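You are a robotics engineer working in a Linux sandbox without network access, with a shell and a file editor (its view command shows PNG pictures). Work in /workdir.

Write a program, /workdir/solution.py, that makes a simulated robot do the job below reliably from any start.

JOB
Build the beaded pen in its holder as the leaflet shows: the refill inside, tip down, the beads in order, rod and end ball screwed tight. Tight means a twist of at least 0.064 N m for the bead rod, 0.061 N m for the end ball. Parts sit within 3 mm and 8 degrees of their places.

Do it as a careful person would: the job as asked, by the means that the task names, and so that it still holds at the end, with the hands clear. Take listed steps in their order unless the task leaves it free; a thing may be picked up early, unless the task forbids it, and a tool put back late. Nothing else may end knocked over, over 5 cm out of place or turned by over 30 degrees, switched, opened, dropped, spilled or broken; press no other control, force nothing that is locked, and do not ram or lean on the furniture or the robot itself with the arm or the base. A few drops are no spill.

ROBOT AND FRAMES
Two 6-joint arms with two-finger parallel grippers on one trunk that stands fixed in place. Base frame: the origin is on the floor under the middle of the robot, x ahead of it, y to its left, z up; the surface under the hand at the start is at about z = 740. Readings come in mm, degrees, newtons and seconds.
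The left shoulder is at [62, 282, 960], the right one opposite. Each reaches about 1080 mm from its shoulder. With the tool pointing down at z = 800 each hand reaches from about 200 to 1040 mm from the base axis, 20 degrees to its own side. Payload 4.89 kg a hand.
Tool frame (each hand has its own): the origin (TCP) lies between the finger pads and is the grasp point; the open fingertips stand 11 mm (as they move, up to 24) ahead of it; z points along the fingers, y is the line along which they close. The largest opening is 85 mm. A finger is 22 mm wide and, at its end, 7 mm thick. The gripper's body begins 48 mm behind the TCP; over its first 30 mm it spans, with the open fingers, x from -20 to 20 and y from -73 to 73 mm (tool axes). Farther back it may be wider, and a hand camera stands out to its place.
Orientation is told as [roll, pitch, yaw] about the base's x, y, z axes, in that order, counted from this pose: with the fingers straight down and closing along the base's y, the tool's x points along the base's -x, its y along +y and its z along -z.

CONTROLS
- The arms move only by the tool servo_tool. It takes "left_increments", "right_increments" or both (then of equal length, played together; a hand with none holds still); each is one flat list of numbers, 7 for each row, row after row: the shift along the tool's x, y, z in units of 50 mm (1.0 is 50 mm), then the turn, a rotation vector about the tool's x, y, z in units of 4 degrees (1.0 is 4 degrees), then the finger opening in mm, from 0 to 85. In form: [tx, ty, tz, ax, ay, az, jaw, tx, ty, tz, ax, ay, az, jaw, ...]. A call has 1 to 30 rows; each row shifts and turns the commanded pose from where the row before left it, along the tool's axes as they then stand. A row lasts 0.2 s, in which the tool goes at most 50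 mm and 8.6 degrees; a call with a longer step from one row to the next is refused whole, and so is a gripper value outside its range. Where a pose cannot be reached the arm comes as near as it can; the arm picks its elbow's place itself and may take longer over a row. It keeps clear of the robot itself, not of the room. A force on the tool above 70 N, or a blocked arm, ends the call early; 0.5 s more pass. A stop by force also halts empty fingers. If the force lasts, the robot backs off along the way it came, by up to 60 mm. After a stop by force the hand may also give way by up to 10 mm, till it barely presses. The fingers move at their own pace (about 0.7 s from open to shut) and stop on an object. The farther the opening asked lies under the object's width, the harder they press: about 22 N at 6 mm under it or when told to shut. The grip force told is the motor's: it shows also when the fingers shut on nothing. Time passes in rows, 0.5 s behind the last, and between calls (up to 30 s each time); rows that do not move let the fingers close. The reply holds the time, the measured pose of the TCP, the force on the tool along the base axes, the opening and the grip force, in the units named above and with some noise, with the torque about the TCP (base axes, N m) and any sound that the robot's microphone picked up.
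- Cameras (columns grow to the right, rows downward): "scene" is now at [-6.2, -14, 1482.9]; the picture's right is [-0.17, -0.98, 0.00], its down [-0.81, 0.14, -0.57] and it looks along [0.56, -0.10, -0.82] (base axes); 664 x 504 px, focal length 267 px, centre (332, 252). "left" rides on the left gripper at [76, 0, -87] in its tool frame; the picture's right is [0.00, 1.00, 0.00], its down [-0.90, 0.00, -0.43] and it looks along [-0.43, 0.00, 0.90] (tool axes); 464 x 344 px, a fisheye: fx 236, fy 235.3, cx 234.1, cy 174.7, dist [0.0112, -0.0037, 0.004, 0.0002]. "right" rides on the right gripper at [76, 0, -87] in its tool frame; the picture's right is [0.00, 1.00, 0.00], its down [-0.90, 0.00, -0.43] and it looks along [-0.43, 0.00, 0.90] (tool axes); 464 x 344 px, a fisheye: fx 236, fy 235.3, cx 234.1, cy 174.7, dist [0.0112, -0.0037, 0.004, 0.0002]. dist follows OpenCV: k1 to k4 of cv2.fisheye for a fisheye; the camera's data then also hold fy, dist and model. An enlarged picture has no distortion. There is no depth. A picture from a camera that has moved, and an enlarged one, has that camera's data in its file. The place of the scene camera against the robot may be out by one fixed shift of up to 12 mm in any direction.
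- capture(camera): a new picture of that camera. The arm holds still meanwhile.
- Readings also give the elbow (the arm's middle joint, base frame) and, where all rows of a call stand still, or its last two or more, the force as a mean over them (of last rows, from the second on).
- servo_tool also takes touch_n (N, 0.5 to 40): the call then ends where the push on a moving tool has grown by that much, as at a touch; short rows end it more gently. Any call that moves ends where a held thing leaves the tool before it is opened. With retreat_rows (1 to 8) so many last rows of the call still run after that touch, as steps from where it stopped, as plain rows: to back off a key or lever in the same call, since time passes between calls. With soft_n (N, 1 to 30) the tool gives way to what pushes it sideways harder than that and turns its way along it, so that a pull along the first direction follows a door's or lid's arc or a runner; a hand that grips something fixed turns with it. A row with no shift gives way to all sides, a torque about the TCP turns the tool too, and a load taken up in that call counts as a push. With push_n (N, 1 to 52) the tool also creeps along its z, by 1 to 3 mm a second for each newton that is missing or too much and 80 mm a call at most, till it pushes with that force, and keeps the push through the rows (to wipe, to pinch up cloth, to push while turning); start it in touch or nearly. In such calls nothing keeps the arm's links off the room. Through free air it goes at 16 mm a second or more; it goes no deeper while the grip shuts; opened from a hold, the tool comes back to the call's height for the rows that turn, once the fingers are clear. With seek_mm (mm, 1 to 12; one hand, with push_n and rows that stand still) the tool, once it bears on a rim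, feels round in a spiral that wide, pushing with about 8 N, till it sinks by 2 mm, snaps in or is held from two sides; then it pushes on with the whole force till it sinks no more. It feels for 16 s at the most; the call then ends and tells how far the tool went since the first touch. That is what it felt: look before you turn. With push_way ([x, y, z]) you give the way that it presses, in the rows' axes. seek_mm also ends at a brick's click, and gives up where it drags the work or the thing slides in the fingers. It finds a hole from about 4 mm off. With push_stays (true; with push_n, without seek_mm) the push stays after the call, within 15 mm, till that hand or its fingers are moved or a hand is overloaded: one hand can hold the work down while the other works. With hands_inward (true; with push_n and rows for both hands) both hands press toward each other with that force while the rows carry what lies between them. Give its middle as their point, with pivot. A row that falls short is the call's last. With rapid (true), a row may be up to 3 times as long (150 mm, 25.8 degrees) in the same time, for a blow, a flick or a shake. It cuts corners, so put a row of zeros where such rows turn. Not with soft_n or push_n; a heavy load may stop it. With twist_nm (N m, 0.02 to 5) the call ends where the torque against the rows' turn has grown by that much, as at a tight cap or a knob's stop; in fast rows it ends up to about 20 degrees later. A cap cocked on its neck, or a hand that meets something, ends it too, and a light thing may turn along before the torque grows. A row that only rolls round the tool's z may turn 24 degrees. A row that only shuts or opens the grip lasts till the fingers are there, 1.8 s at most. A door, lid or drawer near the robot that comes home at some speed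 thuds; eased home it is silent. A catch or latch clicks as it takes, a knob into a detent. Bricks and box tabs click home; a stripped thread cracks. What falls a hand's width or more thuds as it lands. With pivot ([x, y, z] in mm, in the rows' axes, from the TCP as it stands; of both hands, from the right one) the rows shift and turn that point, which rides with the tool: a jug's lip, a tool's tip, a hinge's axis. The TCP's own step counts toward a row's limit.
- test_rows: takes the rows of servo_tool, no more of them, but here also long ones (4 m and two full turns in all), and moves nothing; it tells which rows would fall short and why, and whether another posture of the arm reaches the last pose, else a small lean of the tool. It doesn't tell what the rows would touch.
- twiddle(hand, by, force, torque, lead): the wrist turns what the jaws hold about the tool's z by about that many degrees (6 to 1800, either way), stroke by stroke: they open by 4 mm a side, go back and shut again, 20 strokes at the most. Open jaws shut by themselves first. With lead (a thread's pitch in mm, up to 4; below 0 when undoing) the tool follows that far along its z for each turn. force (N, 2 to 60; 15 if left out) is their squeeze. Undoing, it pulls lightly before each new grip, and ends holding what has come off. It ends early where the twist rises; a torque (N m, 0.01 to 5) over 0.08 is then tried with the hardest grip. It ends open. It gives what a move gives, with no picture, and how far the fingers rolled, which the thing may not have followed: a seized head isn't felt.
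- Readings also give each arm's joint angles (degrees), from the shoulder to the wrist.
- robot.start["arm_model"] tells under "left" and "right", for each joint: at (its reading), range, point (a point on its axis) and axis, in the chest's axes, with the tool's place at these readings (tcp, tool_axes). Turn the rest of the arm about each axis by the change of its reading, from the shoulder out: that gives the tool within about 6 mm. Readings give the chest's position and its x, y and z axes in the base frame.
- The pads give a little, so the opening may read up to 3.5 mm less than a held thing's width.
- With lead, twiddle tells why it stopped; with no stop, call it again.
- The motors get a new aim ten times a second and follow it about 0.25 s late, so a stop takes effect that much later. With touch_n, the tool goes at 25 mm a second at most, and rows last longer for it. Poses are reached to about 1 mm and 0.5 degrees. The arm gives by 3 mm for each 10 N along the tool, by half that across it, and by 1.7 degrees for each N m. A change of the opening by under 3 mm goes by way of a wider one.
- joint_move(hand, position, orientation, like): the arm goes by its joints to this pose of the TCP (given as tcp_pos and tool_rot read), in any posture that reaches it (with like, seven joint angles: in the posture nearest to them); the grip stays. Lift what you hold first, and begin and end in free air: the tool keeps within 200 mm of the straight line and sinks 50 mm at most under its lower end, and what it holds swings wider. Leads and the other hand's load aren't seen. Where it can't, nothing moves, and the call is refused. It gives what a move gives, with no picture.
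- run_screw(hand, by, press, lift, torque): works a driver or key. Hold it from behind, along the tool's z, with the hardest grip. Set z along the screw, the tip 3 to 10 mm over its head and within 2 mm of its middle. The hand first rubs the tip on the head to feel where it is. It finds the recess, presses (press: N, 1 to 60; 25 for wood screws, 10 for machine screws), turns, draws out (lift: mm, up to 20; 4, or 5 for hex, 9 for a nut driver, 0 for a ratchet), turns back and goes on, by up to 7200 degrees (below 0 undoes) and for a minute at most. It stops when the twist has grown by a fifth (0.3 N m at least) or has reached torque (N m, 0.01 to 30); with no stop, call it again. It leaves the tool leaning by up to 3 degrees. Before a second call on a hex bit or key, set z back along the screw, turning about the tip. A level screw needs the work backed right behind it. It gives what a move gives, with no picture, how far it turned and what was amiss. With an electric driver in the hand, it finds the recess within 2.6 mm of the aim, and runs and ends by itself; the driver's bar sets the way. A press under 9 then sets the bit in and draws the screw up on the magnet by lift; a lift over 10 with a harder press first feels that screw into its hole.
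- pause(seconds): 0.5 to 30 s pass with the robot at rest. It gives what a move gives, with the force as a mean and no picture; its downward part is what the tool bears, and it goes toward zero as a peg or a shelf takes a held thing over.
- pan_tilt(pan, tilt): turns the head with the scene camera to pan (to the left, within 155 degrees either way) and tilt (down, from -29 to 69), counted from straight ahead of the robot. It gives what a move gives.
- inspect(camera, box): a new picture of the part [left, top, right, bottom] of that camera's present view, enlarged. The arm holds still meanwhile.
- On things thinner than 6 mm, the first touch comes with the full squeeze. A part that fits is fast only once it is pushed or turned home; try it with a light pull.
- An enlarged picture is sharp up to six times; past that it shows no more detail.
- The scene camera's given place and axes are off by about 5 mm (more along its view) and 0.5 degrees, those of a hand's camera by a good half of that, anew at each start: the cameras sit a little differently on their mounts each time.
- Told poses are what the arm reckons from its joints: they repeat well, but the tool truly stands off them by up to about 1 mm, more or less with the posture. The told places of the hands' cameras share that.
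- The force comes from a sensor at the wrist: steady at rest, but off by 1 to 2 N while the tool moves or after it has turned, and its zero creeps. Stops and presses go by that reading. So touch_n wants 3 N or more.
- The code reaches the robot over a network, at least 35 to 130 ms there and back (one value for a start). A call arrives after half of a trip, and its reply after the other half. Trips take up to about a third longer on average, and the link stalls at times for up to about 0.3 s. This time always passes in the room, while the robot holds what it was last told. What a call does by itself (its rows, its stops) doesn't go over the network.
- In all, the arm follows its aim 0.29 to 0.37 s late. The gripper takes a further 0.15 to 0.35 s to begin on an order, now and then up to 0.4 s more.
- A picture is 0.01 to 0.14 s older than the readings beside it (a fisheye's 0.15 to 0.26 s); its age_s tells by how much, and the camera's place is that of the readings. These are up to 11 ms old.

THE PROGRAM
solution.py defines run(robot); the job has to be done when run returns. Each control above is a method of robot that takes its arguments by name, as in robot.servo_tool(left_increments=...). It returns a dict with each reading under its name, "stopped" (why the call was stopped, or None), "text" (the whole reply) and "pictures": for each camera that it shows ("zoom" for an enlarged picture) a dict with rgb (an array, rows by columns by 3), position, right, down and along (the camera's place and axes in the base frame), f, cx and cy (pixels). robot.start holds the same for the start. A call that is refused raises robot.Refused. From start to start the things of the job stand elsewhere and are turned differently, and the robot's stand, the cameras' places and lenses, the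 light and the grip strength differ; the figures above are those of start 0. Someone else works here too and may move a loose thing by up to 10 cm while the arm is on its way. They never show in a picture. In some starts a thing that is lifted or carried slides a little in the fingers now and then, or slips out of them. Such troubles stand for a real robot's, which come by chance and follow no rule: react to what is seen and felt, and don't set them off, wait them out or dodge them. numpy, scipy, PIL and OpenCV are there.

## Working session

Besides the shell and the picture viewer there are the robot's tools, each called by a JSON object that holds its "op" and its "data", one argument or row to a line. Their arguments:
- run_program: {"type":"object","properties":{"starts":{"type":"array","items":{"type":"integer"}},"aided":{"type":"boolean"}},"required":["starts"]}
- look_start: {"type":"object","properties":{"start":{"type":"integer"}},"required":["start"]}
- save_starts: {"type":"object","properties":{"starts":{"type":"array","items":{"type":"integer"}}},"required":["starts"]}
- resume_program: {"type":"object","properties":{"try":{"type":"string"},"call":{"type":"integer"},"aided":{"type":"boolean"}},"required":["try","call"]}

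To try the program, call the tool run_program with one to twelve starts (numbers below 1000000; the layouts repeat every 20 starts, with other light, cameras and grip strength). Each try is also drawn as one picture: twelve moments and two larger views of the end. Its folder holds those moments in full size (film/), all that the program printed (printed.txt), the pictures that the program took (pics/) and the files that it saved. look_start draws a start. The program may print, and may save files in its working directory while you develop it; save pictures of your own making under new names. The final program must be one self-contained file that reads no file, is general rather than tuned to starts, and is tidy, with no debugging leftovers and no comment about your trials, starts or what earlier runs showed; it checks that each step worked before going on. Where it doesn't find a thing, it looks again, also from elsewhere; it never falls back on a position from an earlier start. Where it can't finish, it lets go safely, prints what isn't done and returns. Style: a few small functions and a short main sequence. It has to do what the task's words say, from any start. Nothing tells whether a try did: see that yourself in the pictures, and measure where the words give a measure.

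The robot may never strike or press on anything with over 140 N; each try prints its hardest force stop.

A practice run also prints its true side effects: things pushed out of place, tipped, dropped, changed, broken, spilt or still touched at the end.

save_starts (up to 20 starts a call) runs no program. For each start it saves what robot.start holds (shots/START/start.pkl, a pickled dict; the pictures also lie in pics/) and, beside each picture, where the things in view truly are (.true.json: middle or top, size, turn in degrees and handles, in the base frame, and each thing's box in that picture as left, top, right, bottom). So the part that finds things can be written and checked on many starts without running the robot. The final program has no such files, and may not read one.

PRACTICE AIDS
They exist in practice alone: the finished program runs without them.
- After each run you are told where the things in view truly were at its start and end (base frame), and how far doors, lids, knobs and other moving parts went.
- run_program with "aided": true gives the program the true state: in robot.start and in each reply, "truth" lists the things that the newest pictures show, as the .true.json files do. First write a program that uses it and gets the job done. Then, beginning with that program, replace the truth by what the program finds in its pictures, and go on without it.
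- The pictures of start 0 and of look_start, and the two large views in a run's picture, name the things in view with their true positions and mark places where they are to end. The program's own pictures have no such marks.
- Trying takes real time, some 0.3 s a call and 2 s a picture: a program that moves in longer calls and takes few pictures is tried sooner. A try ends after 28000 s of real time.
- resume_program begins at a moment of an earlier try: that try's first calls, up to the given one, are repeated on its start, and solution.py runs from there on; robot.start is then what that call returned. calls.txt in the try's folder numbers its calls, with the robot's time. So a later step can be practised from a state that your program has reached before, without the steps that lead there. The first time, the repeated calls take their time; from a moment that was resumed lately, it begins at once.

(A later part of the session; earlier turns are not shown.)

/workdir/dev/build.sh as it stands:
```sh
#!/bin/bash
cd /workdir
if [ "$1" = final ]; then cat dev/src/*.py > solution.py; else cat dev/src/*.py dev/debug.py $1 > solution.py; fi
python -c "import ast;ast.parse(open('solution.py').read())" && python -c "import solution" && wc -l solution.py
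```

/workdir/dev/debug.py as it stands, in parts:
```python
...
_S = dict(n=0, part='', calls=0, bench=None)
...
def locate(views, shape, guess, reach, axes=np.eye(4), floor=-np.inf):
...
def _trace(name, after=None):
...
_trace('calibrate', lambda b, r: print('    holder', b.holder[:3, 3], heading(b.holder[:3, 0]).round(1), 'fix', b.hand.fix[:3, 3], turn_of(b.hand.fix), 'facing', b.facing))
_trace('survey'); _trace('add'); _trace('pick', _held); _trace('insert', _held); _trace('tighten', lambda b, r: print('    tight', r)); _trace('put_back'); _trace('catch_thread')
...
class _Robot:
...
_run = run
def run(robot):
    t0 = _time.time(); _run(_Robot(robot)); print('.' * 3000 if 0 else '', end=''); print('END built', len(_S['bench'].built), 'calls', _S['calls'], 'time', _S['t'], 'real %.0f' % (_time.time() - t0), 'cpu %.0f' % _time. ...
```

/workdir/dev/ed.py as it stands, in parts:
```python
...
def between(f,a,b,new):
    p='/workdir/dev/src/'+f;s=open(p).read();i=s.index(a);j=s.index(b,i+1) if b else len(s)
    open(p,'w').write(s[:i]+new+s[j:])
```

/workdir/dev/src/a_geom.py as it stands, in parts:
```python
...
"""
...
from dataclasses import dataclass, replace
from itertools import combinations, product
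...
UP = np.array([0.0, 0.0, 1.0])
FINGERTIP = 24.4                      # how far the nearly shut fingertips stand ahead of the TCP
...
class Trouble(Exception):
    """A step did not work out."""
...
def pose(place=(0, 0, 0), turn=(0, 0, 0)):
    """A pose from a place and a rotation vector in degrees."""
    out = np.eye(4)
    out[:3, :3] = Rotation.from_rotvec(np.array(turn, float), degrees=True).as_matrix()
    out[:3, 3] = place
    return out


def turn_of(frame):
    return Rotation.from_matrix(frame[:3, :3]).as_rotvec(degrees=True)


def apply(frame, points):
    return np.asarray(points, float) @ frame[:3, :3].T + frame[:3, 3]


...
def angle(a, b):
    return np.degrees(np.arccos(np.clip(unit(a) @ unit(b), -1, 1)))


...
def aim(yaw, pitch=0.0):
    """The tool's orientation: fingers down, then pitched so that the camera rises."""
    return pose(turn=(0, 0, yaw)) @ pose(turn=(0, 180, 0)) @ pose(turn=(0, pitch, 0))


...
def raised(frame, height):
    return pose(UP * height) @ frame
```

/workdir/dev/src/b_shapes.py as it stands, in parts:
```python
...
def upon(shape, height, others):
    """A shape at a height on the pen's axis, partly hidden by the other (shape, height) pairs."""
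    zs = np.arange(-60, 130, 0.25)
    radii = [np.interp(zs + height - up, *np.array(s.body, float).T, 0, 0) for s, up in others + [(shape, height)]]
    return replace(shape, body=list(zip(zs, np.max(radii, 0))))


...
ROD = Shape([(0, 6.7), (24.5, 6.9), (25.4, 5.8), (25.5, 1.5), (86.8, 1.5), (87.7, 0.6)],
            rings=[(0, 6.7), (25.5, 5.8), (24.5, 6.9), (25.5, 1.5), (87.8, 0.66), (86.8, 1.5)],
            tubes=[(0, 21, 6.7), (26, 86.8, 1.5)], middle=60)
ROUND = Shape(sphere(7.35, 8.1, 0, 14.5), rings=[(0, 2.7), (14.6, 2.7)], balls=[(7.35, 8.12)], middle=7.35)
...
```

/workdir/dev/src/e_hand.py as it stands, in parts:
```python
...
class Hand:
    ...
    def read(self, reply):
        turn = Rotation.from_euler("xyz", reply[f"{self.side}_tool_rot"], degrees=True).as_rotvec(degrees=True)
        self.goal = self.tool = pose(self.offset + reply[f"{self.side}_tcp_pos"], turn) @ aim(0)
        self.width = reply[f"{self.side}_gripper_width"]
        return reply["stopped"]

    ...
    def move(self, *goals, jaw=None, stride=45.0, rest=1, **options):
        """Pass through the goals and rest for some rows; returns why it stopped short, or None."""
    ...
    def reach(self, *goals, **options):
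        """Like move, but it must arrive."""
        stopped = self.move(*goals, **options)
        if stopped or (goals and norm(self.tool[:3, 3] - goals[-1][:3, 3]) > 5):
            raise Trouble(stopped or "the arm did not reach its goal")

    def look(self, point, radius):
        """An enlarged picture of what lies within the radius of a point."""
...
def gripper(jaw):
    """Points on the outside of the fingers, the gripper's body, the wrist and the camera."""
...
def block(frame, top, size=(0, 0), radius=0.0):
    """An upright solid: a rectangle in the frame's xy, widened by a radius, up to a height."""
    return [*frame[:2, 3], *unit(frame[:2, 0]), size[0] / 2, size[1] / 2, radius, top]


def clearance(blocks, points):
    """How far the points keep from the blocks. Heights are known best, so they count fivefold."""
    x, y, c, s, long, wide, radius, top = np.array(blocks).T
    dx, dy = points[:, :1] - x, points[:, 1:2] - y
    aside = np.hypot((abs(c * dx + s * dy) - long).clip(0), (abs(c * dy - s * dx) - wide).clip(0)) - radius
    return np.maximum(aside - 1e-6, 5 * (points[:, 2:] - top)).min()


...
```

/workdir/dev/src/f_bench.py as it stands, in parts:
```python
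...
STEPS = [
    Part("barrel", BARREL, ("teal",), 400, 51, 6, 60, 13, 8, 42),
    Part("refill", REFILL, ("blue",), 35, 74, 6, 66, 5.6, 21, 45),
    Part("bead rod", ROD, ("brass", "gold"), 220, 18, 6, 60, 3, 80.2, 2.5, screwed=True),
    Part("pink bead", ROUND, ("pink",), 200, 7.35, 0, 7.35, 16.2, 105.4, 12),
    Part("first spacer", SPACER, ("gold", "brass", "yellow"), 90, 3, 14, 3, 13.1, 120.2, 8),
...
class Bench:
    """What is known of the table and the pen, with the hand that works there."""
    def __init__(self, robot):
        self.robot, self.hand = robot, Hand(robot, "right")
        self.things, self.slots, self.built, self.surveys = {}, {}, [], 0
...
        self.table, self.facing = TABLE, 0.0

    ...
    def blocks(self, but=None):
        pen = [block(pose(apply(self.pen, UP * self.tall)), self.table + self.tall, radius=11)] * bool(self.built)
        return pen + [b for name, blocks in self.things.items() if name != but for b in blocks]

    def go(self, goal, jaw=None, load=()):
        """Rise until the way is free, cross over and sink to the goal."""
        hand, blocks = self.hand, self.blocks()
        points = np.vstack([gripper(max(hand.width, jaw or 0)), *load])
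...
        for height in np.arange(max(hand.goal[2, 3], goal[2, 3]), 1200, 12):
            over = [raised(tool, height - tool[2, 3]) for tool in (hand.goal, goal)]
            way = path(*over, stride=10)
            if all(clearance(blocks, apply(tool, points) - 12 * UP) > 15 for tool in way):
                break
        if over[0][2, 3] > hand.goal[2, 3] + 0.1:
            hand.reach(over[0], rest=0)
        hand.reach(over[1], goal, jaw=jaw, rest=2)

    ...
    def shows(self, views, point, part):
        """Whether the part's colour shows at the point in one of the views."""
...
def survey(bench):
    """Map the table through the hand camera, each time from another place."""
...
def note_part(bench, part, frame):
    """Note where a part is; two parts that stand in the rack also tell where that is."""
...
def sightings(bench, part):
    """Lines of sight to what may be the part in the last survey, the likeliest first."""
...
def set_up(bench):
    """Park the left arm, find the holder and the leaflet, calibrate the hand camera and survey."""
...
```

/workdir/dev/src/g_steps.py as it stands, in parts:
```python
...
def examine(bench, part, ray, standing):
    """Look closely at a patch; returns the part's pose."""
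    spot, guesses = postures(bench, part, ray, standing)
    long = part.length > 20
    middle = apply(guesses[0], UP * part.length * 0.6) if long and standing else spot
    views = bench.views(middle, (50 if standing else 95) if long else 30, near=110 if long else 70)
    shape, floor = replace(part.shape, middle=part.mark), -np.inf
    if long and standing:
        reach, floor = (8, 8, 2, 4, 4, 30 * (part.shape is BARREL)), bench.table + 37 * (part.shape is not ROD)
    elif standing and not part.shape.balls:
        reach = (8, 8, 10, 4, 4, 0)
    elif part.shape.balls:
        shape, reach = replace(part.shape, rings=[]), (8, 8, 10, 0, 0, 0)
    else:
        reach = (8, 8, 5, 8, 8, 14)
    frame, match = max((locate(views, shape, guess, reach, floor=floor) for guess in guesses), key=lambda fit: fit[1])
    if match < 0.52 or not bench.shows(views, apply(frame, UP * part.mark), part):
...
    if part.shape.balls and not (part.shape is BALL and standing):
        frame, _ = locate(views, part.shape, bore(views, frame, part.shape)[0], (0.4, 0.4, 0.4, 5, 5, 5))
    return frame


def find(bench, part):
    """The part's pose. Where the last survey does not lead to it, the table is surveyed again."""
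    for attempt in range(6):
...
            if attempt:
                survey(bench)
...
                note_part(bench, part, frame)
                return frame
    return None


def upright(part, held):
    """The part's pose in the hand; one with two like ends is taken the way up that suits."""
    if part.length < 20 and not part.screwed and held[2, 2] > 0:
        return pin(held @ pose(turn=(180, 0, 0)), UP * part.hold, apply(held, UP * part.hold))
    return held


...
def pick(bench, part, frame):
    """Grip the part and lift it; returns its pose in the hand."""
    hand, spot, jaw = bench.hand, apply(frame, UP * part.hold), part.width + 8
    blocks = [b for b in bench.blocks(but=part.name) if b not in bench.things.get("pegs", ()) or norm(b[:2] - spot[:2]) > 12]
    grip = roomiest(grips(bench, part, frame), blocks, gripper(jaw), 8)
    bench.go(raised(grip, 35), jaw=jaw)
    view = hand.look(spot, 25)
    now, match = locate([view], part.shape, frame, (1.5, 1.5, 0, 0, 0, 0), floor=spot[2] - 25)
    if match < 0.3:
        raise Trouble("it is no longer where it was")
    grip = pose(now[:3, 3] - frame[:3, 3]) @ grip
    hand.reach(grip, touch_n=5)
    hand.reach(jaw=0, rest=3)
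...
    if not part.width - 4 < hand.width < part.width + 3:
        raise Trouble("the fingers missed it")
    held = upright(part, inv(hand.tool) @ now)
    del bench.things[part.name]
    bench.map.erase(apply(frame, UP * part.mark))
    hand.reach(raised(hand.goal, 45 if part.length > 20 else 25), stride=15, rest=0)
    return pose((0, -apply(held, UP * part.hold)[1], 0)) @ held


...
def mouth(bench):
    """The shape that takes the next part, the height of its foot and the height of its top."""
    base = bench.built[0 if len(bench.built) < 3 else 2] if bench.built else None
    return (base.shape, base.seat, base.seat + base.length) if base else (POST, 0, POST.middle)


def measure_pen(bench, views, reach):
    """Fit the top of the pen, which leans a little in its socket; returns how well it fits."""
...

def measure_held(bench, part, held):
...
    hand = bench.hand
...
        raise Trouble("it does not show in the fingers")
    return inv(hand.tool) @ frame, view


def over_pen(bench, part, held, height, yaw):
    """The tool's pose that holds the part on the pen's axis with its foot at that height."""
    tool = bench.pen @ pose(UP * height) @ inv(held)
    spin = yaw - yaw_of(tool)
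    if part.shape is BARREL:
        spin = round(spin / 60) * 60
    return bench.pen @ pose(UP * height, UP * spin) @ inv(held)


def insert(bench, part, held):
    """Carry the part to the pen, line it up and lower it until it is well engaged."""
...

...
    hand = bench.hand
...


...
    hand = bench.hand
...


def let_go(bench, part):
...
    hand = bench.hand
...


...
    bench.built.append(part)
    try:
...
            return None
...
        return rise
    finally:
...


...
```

```bash
cd /workdir; python - <<'E'
from dev.ed import *
sub('f_bench.py','''        points = np.vstack([gripper(max(hand.width, jaw or 0)), *load])
''','''        points = np.vstack([gripper(max(hand.width, jaw or 0)), *load])
        blocks.append(block(self.holder, self.table + (25 if self.built[2:] else 85), (4000, 4000)))
''','clearance(blocks, apply(tool, points)) > 15 for','clearance(blocks, apply(tool, points) - 12 * UP) > 15 for',
'self.holder = self.pen = self.map = self.rack = None','self.holder = self.pen = self.map = self.rack = self.picked = None')
between('g_steps.py','def find(','def upright(','''def find(bench, part):
    """The part's pose. Where the last survey does not lead to it, the table is surveyed again."""
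    for attempt in range(6):
        with suppress(Trouble):
            if attempt:
                survey(bench)
        for ray, standing in product(sightings(bench, part)[:2 + attempt // 3], (True, False)[:1 + bool(attempt)]):
            with suppress(Trouble):
                frame = examine(bench, part, ray, standing)
                note_part(bench, part, frame)
                return frame
    return None


''')
sub('g_steps.py','''returns the part's pose, or None if it is not there."""''','''returns the part's pose."""''','''        return None
    if part.shape.balls and''','''        raise Trouble("that is not the part")
    if part.shape.balls and''',
'''    hand.reach(jaw=0, rest=3)
''','''    hand.reach(jaw=0, rest=3)
    bench.picked = grip
''')
sub('a_geom.py','from dataclasses','from contextlib import suppress\nfrom dataclasses')
between('g_steps.py','def measure_held(','def over_pen(','''def measure_held(bench, part, held):
    """The part's pose in the hand as it is now, for it may have slid, and the picture of it."""
    hand = bench.hand
    view = hand.look(apply(hand.tool @ held, UP * (part.length / 2 - 6)), 48 if part.length > 20 else 24)
    shape, roll = replace(part.shape, middle=part.hold), 12 if part.shape is ROUND else 2
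    frame, match = locate([view], shape, hand.tool @ held, (3, 0.8, 3, roll, 10, 2), axes=hand.tool)
    if match < 0.6:
        wider = locate([view], shape, hand.tool @ held, (8, 0.8, 8, roll, 30, 2), axes=hand.tool)
        frame, match = max((frame, match + 0.05), wider, key=lambda fit: fit[1])
    if match < 0.35:
        raise Trouble("it does not show in the fingers")
    return inv(hand.tool) @ frame, view


''')
between('g_steps.py','def let_go(',None,'''def catch_thread(bench):
    """Give the held part a first turn on its thread, so that it stays when it is let go."""
    hand = bench.hand
    if angle(hand.tool[:3, 2], -UP) < 15:
        turns = [bench.pen @ pose(-UP * a / 300, -UP * a) @ inv(bench.pen) for a in range(7, 155, 7)]
        hand.move(*[turn @ hand.goal for turn in turns], touch_n=10)


def put_back(bench, part):
    """Return what the fingers still hold to where it came from."""
    hand = bench.hand
    if hand.jaw == 0 and hand.width > 1.5:
        with suppress(Trouble):
            bench.go(raised(bench.picked, 45), load=[(0, 0, 20 + part.hold)])
        hand.move(bench.picked, touch_n=4)


def let_go(bench, part):
    """Open the fingers and lift them clear."""
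    hand = bench.hand
    hand.move(jaw=max(hand.jaw, part.width + 8), rest=3)
    hand.move(raised(hand.goal, 30), stride=15, rest=0)


def on_pen(bench, part):
    """Look at the pen; returns how far above its seat the part is, or None if it is not on it."""
    others = [(p.shape, p.seat) for p in bench.built]
    bench.built.append(part)
    try:
        views = bench.views(apply(bench.pen, UP * (bench.tall + max(part.seat, bench.tall - 75)) / 2), 45)
        frame, match = locate(views, upon(part.shape, part.seat, others), bench.pen @ pose(UP * (part.seat + 1)),
                              (5, 5, 5, 2, 2, 0), floor=bench.table + 56)
        if match < 0.5 or not bench.shows(views, apply(frame, UP * part.mark), part):
            return None
        rise = apply(inv(bench.pen) @ frame, (0, 0, 0))[2] - part.seat
        measure_pen(bench, views, (6, 6, 5, 0, 0, 0))
        return rise
    finally:
        bench.built.pop()


def tighten(bench, part):
    """Grip the part on its axis and turn it until the twist rises."""
    hand = bench.hand
    level = part.seat + (20 if part.shape is ROD else 2) + FINGERTIP
    grip = bench.pen @ pose(UP * level) @ inv(pose(turn=turn_of(bench.holder))) @ aim(bench.facing + 60)
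    bench.go(raised(grip, bench.table + part.seat + part.length + 45 - grip[2, 3]), jaw=22)
    hand.reach(grip, touch_n=5)
    for _ in range(4):
        stopped = hand.read(bench.robot.twiddle(hand="right", by=1800, force=20, torque=0.1, lead=1.0 if part.shape is ROD else 0.5))
        if stopped:
            break
    let_go(bench, part)
    return "twist" in (stopped or "")


def add(bench, part):
    """Put one part on the pen, and try again for as long as it is not seen in its place."""
    rise = None
    for _ in range(7):
        if rise is None:
            frame = find(bench, part)
            if frame is None:
                raise Trouble(f"the {part.name} is nowhere to be seen")
            try:
                insert(bench, part, pick(bench, part, frame))
                if part.screwed:
                    catch_thread(bench)
            except Trouble:
                put_back(bench, part)
            let_go(bench, part)
            rise = on_pen(bench, part)
        tight = not part.screwed
        if part.screwed and rise is not None:
            tight, rise = tighten(bench, part), on_pen(bench, part)
        if tight and rise is not None and abs(rise) < 2.5:
            return bench.built.append(part)
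    raise Trouble(f"the {part.name} does not stay in its place")


def run(robot):
    bench = Bench(robot)
    try:
        set_up(bench)
        for part in STEPS:
            add(bench, part)
    except (Trouble, robot.Refused) as trouble:
        print("Not done:", ", ".join(part.name for part in STEPS[len(bench.built):]), "-", trouble)
    bench.hand.move(raised(bench.hand.goal, max(1050 - bench.hand.goal[2, 3], 0)))
''')
sub('dev/debug.py',"_trace('screw')","_trace('tighten', lambda b, r: print('    tight', r)); _trace('put_back'); _trace('catch_thread')",
"_trace('check', lambda b, r: print('    pen', apply(b.pen, UP * mouth(b)[2]), 'z0 %.2f' % (b.pen[2, 3] - b.table)))","_trace('on_pen', lambda b, r: print('    RISE', _S['part'], r and round(r, 2), 'lean %.1f' % angle(b.pen[:3, 2], UP), 'z0 %.2f' % (b.pen[2, 3] - b.table)))",
"'time', _S['t'])","'time', _S['t'], 'real %.0f' % (_time.time() - t0), 'cpu %.0f' % _time.process_time())",
"    _run(_Robot(robot)); print(","    t0 = _time.time(); _run(_Robot(robot)); print('.' * 3000 if 0 else '', end=''); print(")
E
cat > dev/log.sh <<'E'
#!/bin/bash
# short digest of runs: dev/log.sh 016
for d in /workdir/runs/$1_start*; do echo "== $(basename $d)"; grep -E "TROUBLE|REACH|Not done|END|Trace|Error|False|put_back|survey [a-z]|RISE.*None|    ! " $d/printed.txt | grep -v "TOUCH" | cut -c1-${2:-170}; done
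E
chmod +x dev/log.sh; dev/build.sh
```

```text
1047 solution.py
```

{"op": "run_program", "data": {
  "starts": [0,10,17]
}}

```text
start 0: the program ran to its end; ended at 728 s after 323 calls; force stops 0; side effects: none; picture: runs/016_start0/film.png
truly, at the start (base frame, mm): pen barrel middle [405.0, 130.0, 785.0], turned -55.0 degrees; ink refill middle [432.0, 93.0, 785.0], turned -55.0 degrees; pink bead middle [567.0, -33.0, 747.0], turned 28.0 degrees; gold spacer middle [557.0, -190.0, 757.0], turned -26.0 degrees; dotted bead middle [579.0, 131.0, 748.0], turned 146.0 degrees; gold spacer middle [664.0, -185.0, 757.0], turned -26.0 degrees; yellow bead middle [742.0, -17.0, 747.0], turned -17.0 degrees; bead rod middle [458.0, 54.0, 790.0], turned -55.0 degrees; end ball middle [600.0, -210.0, 760.0], turned -26.0 degrees; purple bead middle [642.0, -230.0, 761.0], turned -26.0 degrees; green bead middle [579.0, -145.0, 761.0], turned -26.0 degrees; beaded pen leaflet middle [794.0, 142.0, 873.0], turned -48.0 degrees; bead board middle [621.0, -165.0, 749.0], turned -26.0 degrees; green tape middle [823.0, -372.0, 749.0], turned -155.0 degrees; pen parts rack middle [431.0, 93.0, 758.0], turned -55.0 degrees; eraser middle [876.0, -319.0, 748.0], turned -37.0 degrees
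truly, at the end (base frame, mm): pen barrel middle [600.0, 6.0, 787.0], turned -48.0 degrees; ink refill middle [600.0, 6.0, 800.0], turned -68.0 degrees; pink bead middle [601.0, 6.0, 853.0], turned 25.0 degrees; gold spacer middle [601.0, 6.0, 863.0], turned -36.0 degrees; dotted bead middle [601.0, 6.0, 874.0], turned 143.0 degrees; gold spacer middle [601.0, 6.0, 885.0], turned -39.0 degrees; yellow bead middle [600.0, 6.0, 895.0], turned -27.0 degrees; bead rod middle [600.0, 6.0, 864.0], turned -20.0 degrees; end ball middle [600.0, 6.0, 908.0], turned -103.0 degrees; pen parts rack middle [431.0, 92.0, 758.0], turned -55.0 degrees; beaded pen leaflet middle [794.0, 142.0, 873.0], turned -48.0 degrees; green bead middle [579.0, -145.0, 761.0], turned -26.0 degrees; bead board middle [621.0, -165.0, 749.0], turned -26.0 degrees; purple bead middle [642.0, -230.0, 761.0], turned -26.0 degrees
truly, parts that move: club box left front ear turns from 90 (shut) to 0 (open) degrees: -0 at the start, -0 to -0 on the way, -0 at the end; club box left side turns from 90 (shut) to 0 (open) degrees: 0 at the start, 0 to 0 on the way, 0 at the end
.0 d [-1.44 -3.73 -7.13] [0. 0. 0.]
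    fit97 examine m=0.24 at [ 662.92 -182.96  748.31] tilt 0.0 d [-2.09  2.18  1.96] [0. 0. 0.]
[271] survey end ball
    survey 98 wood [ 0.12 -0.41  5.28]
    fit99 examine m=0.26 at [600.96 -98.22 750.35] tilt 0.0 d [-0.09  1.28 -8.9 ] [0. 0. 0.]
    fit100 examine m=0.24 at [601.05 -99.76 752.41] tilt 0.0 d [-1.55  1.46  6.06] [0. 0. 0.]
    fit101 examine m=0.80 at [ 599.32 -210.24  758.89] tilt 0.0 d [-1.58  2.05 -0.36] [0. 0. 0.]
    tint end ball True [-0.11  0.27] [-0.1   0.27]
[292] pick end ball
    fit102 pick m=0.53 at [ 600.03 -209.97  758.89] tilt 0.0 d [0.71 0.27 0.  ] [0. 0. 0.]
    tool [ 600.45 -209.97  800.67] yaw 40 tilt 0 w 12.9 held [-0.65  0.   16.67] [ 0. -0. -1.] foot [ -54.63 -208.81   39.85]
[297] insert end ball
    fit103 measure_held m=0.91 at [597.13   7.59 926.86] tilt 1.4 d [ 0.24 -0.59  0.85] [-0.1 -0.3 -0. ]
    fit104 measure_pen m=0.36 at [598.85   8.2  904.68] tilt 1.4 d [1.55 0.88 0.  ] [-0.  0.  0.]
    fit105 measure_pen m=0.34 at [598.85   8.23 904.68] tilt 1.1 d [0.01 0.03 0.  ] [ 0.  0. -0.]
    ! 302 TOUCH [] [598.81   8.5  926.37] F [0.2, 0.2, 1.4] w 12.9
    tool [598.81   8.5  926.37] yaw 82 tilt 2 w 12.9 held [-0.41 -0.59 17.53] [ 0.01 -0.   -1.  ] foot [  1.    -0.1  166.67]
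[302] catch_thread end ball
    ! 303 TOUCH [] [598.81   8.4  926.17] F [-3.7, -7.1, 4.5] w 12.9
[305] on_pen end ball
    fit106 on_pen m=0.93 at [599.24   8.04 909.57] tilt 1.2 d [ 0.4  -0.21  3.49] [-0.1 -0.  -0. ]
    tint end ball True [-0.11  0.27] [-0.1   0.26]
    fit107 measure_pen m=0.00 at [598.85   8.23 904.68] tilt 1.1 d [0. 0. 0.] [0. 0. 0.]
    fit108 measure_pen m=0.00 at [598.85   8.23 904.68] tilt 1.1 d [0. 0. 0.] [0. 0. 0.]
    RISE end ball 4.49 lean 1.1 z0 -3.04
[310] tighten end ball
    ! 313 None ['fingers rolled: 1130.0', 'strokes: 7'] [598.61   7.49 924.23] F [-6.6, -10.6, 7.4] w 19.5
    ! 314 the twist at the wrist rose to the torque asked for ['fingers rolled: 289.0', 'strokes: 4'] [599.21   6.49 924.23] F [-5.5, -8.1, 5.5] w 19.1
    tight True
[316] on_pen end ball
    fit109 on_pen m=0.94 at [600.14   6.02 906.83] tilt 1.0 d [ 1.3  -2.23  0.75] [0. 0. 0.]
    tint end ball True [-0.12  0.27] [-0.1   0.26]
    fit110 measure_pen m=0.00 at [598.85   8.23 904.68] tilt 1.1 d [0. 0. 0.] [0. 0. 0.]
    fit111 measure_pen m=0.00 at [598.85   8.23 904.68] tilt 1.1 d [0. 0. 0.] [0. 0. 0.]
    RISE end ball 1.7 lean 1.1 z0 -3.04
END built 9 calls 323 time 728.4 real 1530 cpu 45

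start 10: the program ran to its end; ended at 298 s after 131 calls; force stops 0; side effects: none; picture: runs/016_start10/film.png
truly, at the start (base frame, mm): pen barrel middle [389.0, 89.0, 785.0], turned -22.0 degrees; ink refill middle [432.0, 73.0, 785.0], turned -22.0 degrees; pink bead middle [737.0, 36.0, 748.0], turned 79.0 degrees; gold spacer middle [579.0, -28.0, 757.0], turned -45.0 degrees; dotted bead middle [722.0, -155.0, 748.0], turned 118.0 degrees; gold spacer middle [681.0, -59.0, 757.0], turned -45.0 degrees; yellow bead middle [503.0, 75.0, 748.0], turned -55.0 degrees; bead rod middle [474.0, 54.0, 790.0], turned -22.0 degrees; end ball middle [612.0, -62.0, 760.0], turned -45.0 degrees; beaded pen leaflet middle [736.0, 227.0, 873.0], turned -37.0 degrees; green tape middle [788.0, -266.0, 749.0], turned -155.0 degrees; club box left front ear middle [846.0, -336.0, 741.0], turned to -0.0 degrees (shut 90.0, open 0.0); eraser middle [841.0, -213.0, 748.0], turned -37.0 degrees; purple bead middle [645.0, -95.0, 761.0], turned -45.0 degrees; club box left side middle [904.0, -278.0, 741.0], turned to 0.0 degrees (shut 90.0, open 0.0); club box inner wall middle [892.0, -451.0, 741.0], turned to -0.0 degrees (shut 90.0, open 0.0)
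truly, at the end (base frame, mm): pen barrel middle [565.0, 112.0, 788.0], turned -48.0 degrees; ink refill middle [565.0, 112.0, 800.0], turned -27.0 degrees; pink bead middle [737.0, 36.0, 748.0], turned 79.0 degrees; gold spacer middle [579.0, -28.0, 757.0], turned -45.0 degrees; dotted bead middle [722.0, -155.0, 748.0], turned 118.0 degrees; gold spacer middle [681.0, -59.0, 757.0], turned -45.0 degrees; yellow bead middle [503.0, 75.0, 748.0], turned -55.0 degrees; bead rod middle [564.0, 112.0, 864.0], turned 13.0 degrees; end ball middle [612.0, -62.0, 760.0], turned -45.0 degrees; bead board middle [647.0, -26.0, 749.0], turned -45.0 degrees; green bead middle [614.0, 7.0, 761.0], turned -45.0 degrees; purple bead middle [645.0, -95.0, 761.0], turned -45.0 degrees; beaded pen leaflet middle [736.0, 227.0, 873.0], turned -37.0 degrees; notepad middle [894.0, -160.0, 748.0], turned -49.0 degrees; eraser middle [841.0, -213.0, 748.0], turned -37.0 degrees; green tape middle [788.0, -266.0, 749.0], turned -155.0 degrees
truly, parts that move: club box left front ear turns from 90 (shut) to 0 (open) degrees: -0 at the start, -0 to -0 on the way, -0 at the end; club box left side turns from 90 (shut) to 0 (open) degrees: 0 at the start, 0 to 0 on the way, 0 at the end; club box inner wall turns from 90 (shut) to 0 (open) degrees: -0 at the start, -0 to -0 on the way, -0 at the end; club box wall top turns from 90 (shut) to 0 (open) degrees: -0 at the start, -0 to -0 on the way, -0 at the end
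 measure_pen m=0.84 at [564.4  112.45 826.72] tilt 0.1 d [-0.18  0.06  0.  ] [0. 0. 0.]
    fit38 measure_pen m=0.84 at [564.38 112.46 826.72] tilt 0.2 d [-0.02  0.01  0.  ] [ 0.  0. -0.]
    ! 90 TOUCH [] [563.66 112.99 899.7 ] F [0.2, 0.8, 1.2] w 3.0
    tool [563.66 112.99 899.7 ] yaw 92 tilt 0 w 3.0 held [ 0.7  -0.05 16.65] [ 0.  0. -1.] foot [-0.45 -0.23 82.74]
[90] catch_thread bead rod
    ! 91 TOUCH [] [564.56 111.79 899.4 ] F [-10.1, 1.2, -1.9] w 3.0
[93] on_pen bead rod
    fit39 on_pen m=0.78 at [564.33 112.44 882.86] tilt 0.2 d [0.16 0.01 1.34] [ 0. -0. -0.]
    tint bead rod True [ 0.18 -0.63] [ 0.16 -0.62]
    fit40 measure_pen m=0.69 at [564.26 112.45 910.35] tilt 0.2 d [0.2  0.04 2.13] [-0. -0.  0.]
    fit41 measure_pen m=0.68 at [564.28 112.45 910.34] tilt 0.1 d [ 0.02  0.   -0.  ] [-0. -0.  0.]
    RISE bead rod 2.34 lean 0.1 z0 2.36
[99] tighten bead rod
    ! 103 the twist at the wrist rose to the torque asked for ['fingers rolled: 897.0', 'strokes: 7'] [564.62 111.89 865.37] F [-11.7, 1.8, -1.6] w 21.5
    tight True
[105] on_pen bead rod
    fit42 on_pen m=0.78 at [563.97 112.33 880.16] tilt 0.5 d [-0.37 -0.13 -3.49] [ 0.1 -0.3  0. ]
    tint bead rod True [ 0.16 -0.64] [ 0.16 -0.63]
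    fit43 measure_pen m=0.69 at [563.84 112.33 907.69] tilt 0.1 d [-0.44 -0.12 -2.66] [ 0. -0.  0.]
    fit44 measure_pen m=0.69 at [563.79 112.32 907.72] tilt 0.3 d [-0.05 -0.01  0.03] [ 0.  0. -0.]
    RISE bead rod -2.49 lean 0.3 z0 -0.26
[110] add pink bead
    fit45 examine m=0.85 at [736.55  36.26 747.77] tilt 0.0 d [-2.1  -1.46  0.34] [0. 0. 0.]
    tint pink bead True [0.35 0.52] [0.34 0.45]
    bore [ 0.92 -0.27  0.29] 0.43
    fit46 examine m=0.85 at [736.55  36.24 747.78] tilt 73.6 d [-0.   -0.02  0.  ] [ 0.1  0.3 -0.7]
[115] pick pink bead
  TROUBLE in pick: there is no room for the hand
[115] put_back pink bead
[117] on_pen pink bead
    fit47 on_pen m=0.24 at [564.2  113.32 848.22] tilt 0.5 d [ 0.09  0.93 -5.35] [-0.5  0.2  0. ]
    RISE pink bead None lean 0.3 z0 -0.26
    fit48 examine m=0.85 at [736.43  36.31 747.68] tilt 0.0 d [-2.22 -1.41  0.24] [0. 0. 0.]
    tint pink bead True [0.35 0.52] [0.33 0.45]
    bore [0.04 0.99 0.09] 0.43
    fit49 examine m=0.75 at [736.42  36.31 747.66] tilt 84.0 d [-0.01 -0.   -0.02] [ 0.7  0.4 -0.8]
[127] pick pink bead
Not done: pink bead, first spacer, dotted bead, second spacer, yellow bead, end ball - row 1 steps farther than a row can; nothing moved
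END built 3 calls 131 time 298.2 real 684 cpu 21

start 17: the program ran to its end; ended at 273 s after 120 calls; force stops 0; side effects: none; picture: runs/016_start17/film.png
truly, at the start (base frame, mm): pen barrel middle [334.0, 141.0, 785.0], turned -36.0 degrees; ink refill middle [372.0, 115.0, 785.0], turned -36.0 degrees; pink bead middle [855.0, -36.0, 748.0], turned 121.0 degrees; gold spacer middle [628.0, -8.0, 757.0], turned -75.0 degrees; dotted bead middle [560.0, 139.0, 756.0], turned 130.0 degrees; yellow bead middle [499.0, 24.0, 747.0], turned 79.0 degrees; bead rod middle [409.0, 86.0, 790.0], turned -36.0 degrees; end ball middle [641.0, -53.0, 760.0], turned -75.0 degrees; beaded pen leaflet middle [703.0, 268.0, 873.0], turned -47.0 degrees; purple bead middle [653.0, -99.0, 761.0], turned -75.0 degrees; green bead middle [677.0, 5.0, 761.0], turned -75.0 degrees; bead board middle [689.0, -40.0, 749.0], turned -75.0 degrees; green tape middle [788.0, -266.0, 749.0], turned -155.0 degrees; pen parts rack middle [371.0, 114.0, 758.0], turned -36.0 degrees; eraser middle [841.0, -213.0, 748.0], turned -37.0 degrees; notepad middle [894.0, -160.0, 748.0], turned -49.0 degrees
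truly, at the end (base frame, mm): pen barrel middle [565.0, 112.0, 787.0], turned -50.0 degrees; ink refill middle [565.0, 113.0, 800.0], turned 45.0 degrees; pink bead middle [855.0, -36.0, 748.0], turned 121.0 degrees; gold spacer middle [628.0, -8.0, 757.0], turned -75.0 degrees; dotted bead middle [560.0, 139.0, 756.0], turned 130.0 degrees; gold spacer middle [701.0, -86.0, 757.0], turned -75.0 degrees; yellow bead middle [499.0, 24.0, 747.0], turned 79.0 degrees; bead rod middle [565.0, 112.0, 864.0], turned 9.0 degrees; end ball middle [641.0, -53.0, 760.0], turned -75.0 degrees; notepad middle [894.0, -160.0, 748.0], turned -49.0 degrees; eraser middle [841.0, -213.0, 748.0], turned -37.0 degrees; club box left back ear middle [960.0, -223.0, 741.0], turned to 0.0 degrees (shut 90.0, open 0.0); club box left lid wing middle [1022.0, -176.0, 741.0], turned to 0.0 degrees (shut 90.0, open 0.0); club box left side middle [904.0, -278.0, 741.0], turned to 0.0 degrees (shut 90.0, open 0.0); green tape middle [788.0, -266.0, 749.0], turned -155.0 degrees; bead board middle [689.0, -40.0, 749.0], turned -75.0 degrees
truly, parts that move: club box left back ear turns from 90 (shut) to 0 (open) degrees: 0 at the start, 0 to 0 on the way, 0 at the end; club box left side turns from 90 (shut) to 0 (open) degrees: 0 at the start, 0 to 0 on the way, 0 at the end; club box left lid wing turns from 90 (shut) to 0 (open) degrees: 0 at the start, 0 to 0 on the way, 0 at the end
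-0. -0.]
    tool [410.7  87.3 866.5] yaw 41 tilt 0 w 2.7 held [-0.25  0.   17.19] [-0. -0. -1.] foot [-156.07   15.17   50.15]
[87] insert bead rod
    fit36 measure_held m=0.64 at [565.64 112.12 915.16] tilt 0.4 d [ 0.17 -0.14 -0.41] [0.1 0.2 0.2]
    fit37 measure_pen m=0.75 at [565.36 112.46 825.79] tilt 0.1 d [-0.24  0.19  0.  ] [ 0. -0. -0.]
    fit38 measure_pen m=0.74 at [565.31 112.48 825.79] tilt 0.3 d [-0.04  0.02  0.  ] [-0.  0. -0.]
    ! 92 TOUCH [] [564.74 113.15 898.74] F [-0.2, 0.1, 0.7] w 2.7
    tool [564.74 113.15 898.74] yaw 83 tilt 1 w 2.7 held [-0.08 -0.14 16.78] [-0.01 -0.   -1.  ] foot [ 0.17  0.41 82.57]
[92] catch_thread bead rod
[95] on_pen bead rod
    fit39 on_pen m=0.74 at [565.77 111.66 881.59] tilt 0.3 d [ 0.8  -0.98  1.  ] [ 0.4  0.4 -0. ]
    tint bead rod True [ 0.16 -0.6 ] [ 0.25 -0.86]
    fit40 measure_pen m=0.69 at [565.75 111.59 909.27] tilt 0.4 d [ 0.95 -1.12  1.98] [-0. -0. -0.]
    fit41 measure_pen m=0.69 at [565.8 111.5 909.3] tilt 0.3 d [ 0.05 -0.09  0.03] [ 0. -0. -0.]
    RISE bead rod 2.0 lean 0.3 z0 2.15
[100] tighten bead rod
    ! 104 the twist at the wrist rose to the torque asked for ['fingers rolled: 888.0', 'strokes: 7'] [565.52 111.77 864.7 ] F [8.0, 1.6, 4.2] w 21.9
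    tight True
[106] on_pen bead rod
    fit42 on_pen m=0.80 at [565.6  112.02 879.13] tilt 0.1 d [-0.17  0.36 -3.47] [-0.3  0.   0. ]
    tint bead rod True [ 0.16 -0.59] [ 0.15 -0.6 ]
    fit43 measure_pen m=0.70 at [565.64 111.98 906.81] tilt 0.3 d [-0.16  0.48 -2.49] [0. 0. 0.]
    fit44 measure_pen m=0.71 at [565.63 111.99 906.81] tilt 0.1 d [-0.01  0.01  0.  ] [0. 0. 0.]
    RISE bead rod -2.47 lean 0.1 z0 -0.34
[112] add pink bead
    fit45 examine m=0.81 at [855.62 -36.45 746.48] tilt 0.0 d [-0.49 -0.89 -0.12] [0. 0. 0.]
    tint pink bead True [0.36 0.47] [0.37 0.43]
    bore [0.93 0.32 0.17] 0.32
    fit46 examine m=0.68 at [855.64 -36.42 746.47] tilt 81.0 d [ 0.02  0.02 -0.01] [-0.8  0.7  0.3]
[116] pick pink bead
  TROUBLE in pick: there is no room for the hand
[116] put_back pink bead
[118] on_pen pink bead
    REACH the arm did not reach its goal goal [900.5  -84.22 945.56] yaw 133 tool [898.8  -84.62 922.73] yaw 133 [13.2, 74.9, 0.0, 1.3, 76.6, 89.9, -119.7]
  TROUBLE in on_pen: the arm did not reach its goal
  TROUBLE in add: the arm did not reach its goal
Not done: pink bead, first spacer, dotted bead, second spacer, yellow bead, end ball - the arm did not reach its goal
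END built 3 calls 120 time 272.5 real 639 cpu 20
```

```bash
/workdir/dev/log.sh 016
```

```text
== 016_start0
    ! 102 the twist at the wrist rose to the torque asked for ['fingers rolled: 898.0', 'strokes: 7'] [599.9    5.23 865.17] F [-5.9, -8.8, 6.1] w 22.4
[190] survey second spacer
[247] survey end ball
[271] survey end ball
    ! 313 None ['fingers rolled: 1130.0', 'strokes: 7'] [598.61   7.49 924.23] F [-6.6, -10.6, 7.4] w 19.5
    ! 314 the twist at the wrist rose to the torque asked for ['fingers rolled: 289.0', 'strokes: 4'] [599.21   6.49 924.23] F [-5.5, -8.1, 5.5] w 19.1
END built 9 calls 323 time 728.4 real 1530 cpu 45
== 016_start10
    ! 103 the twist at the wrist rose to the torque asked for ['fingers rolled: 897.0', 'strokes: 7'] [564.62 111.89 865.37] F [-11.7, 1.8, -1.6] w 21.5
  TROUBLE in pick: there is no room for the hand
[115] put_back pink bead
    RISE pink bead None lean 0.3 z0 -0.26
Not done: pink bead, first spacer, dotted bead, second spacer, yellow bead, end ball - row 1 steps farther than a row can; nothing moved
END built 3 calls 131 time 298.2 real 684 cpu 21
== 016_start17
    ! 104 the twist at the wrist rose to the torque asked for ['fingers rolled: 888.0', 'strokes: 7'] [565.52 111.77 864.7 ] F [8.0, 1.6, 4.2] w 21.9
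  TROUBLE in pick: there is no room for the hand
[116] put_back pink bead
    REACH the arm did not reach its goal goal [900.5  -84.22 945.56] yaw 133 tool [898.8  -84.62 922.73] yaw 133 [13.2, 74.9, 0.0, 1.3, 76.6, 89.9, -119.7]
  TROUBLE in on_pen: the arm did not reach its goal
  TROUBLE in add: the arm did not reach its goal
Not done: pink bead, first spacer, dotted bead, second spacer, yellow bead, end ball - the arm did not reach its goal
END built 3 calls 120 time 272.5 real 639 cpu 20
```

```bash
cd /workdir && ls dev dev/src runs
```

```text
dev:
ana.py
build.sh
cal1.py
col.py
debug.py
e1.py
e2.py
e3.py
e4.py
e5.py
e6.py
e7.py
e8.py
ed.py
lib0.py
log.sh
mont.py
rect.py
src
t1.py
t2.py
t3.py
t4.py
t5.py
t6.py
t7.py
top.py
truth.py
vt.py

dev/src:
a_geom.py
b_shapes.py
c_view.py
d_colour.py
e_hand.py
f_bench.py
g_steps.py

runs:
002_start1
003_start0
004_start0
005_start1
005_start10
005_start11
005_start13
005_start15
005_start17
005_start19
005_start2
005_start3
005_start4
005_start6
005_start7
006_start0
007_start0
008_start0
009_start13
010_start10
010_start11
010_start13
010_start15
010_start17
010_start2
010_start4
010_start6
010_start7
010_start9
011_start0
012_start0
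013_start0
014_start0
015_start0
016_start0
016_start10
016_start17
```

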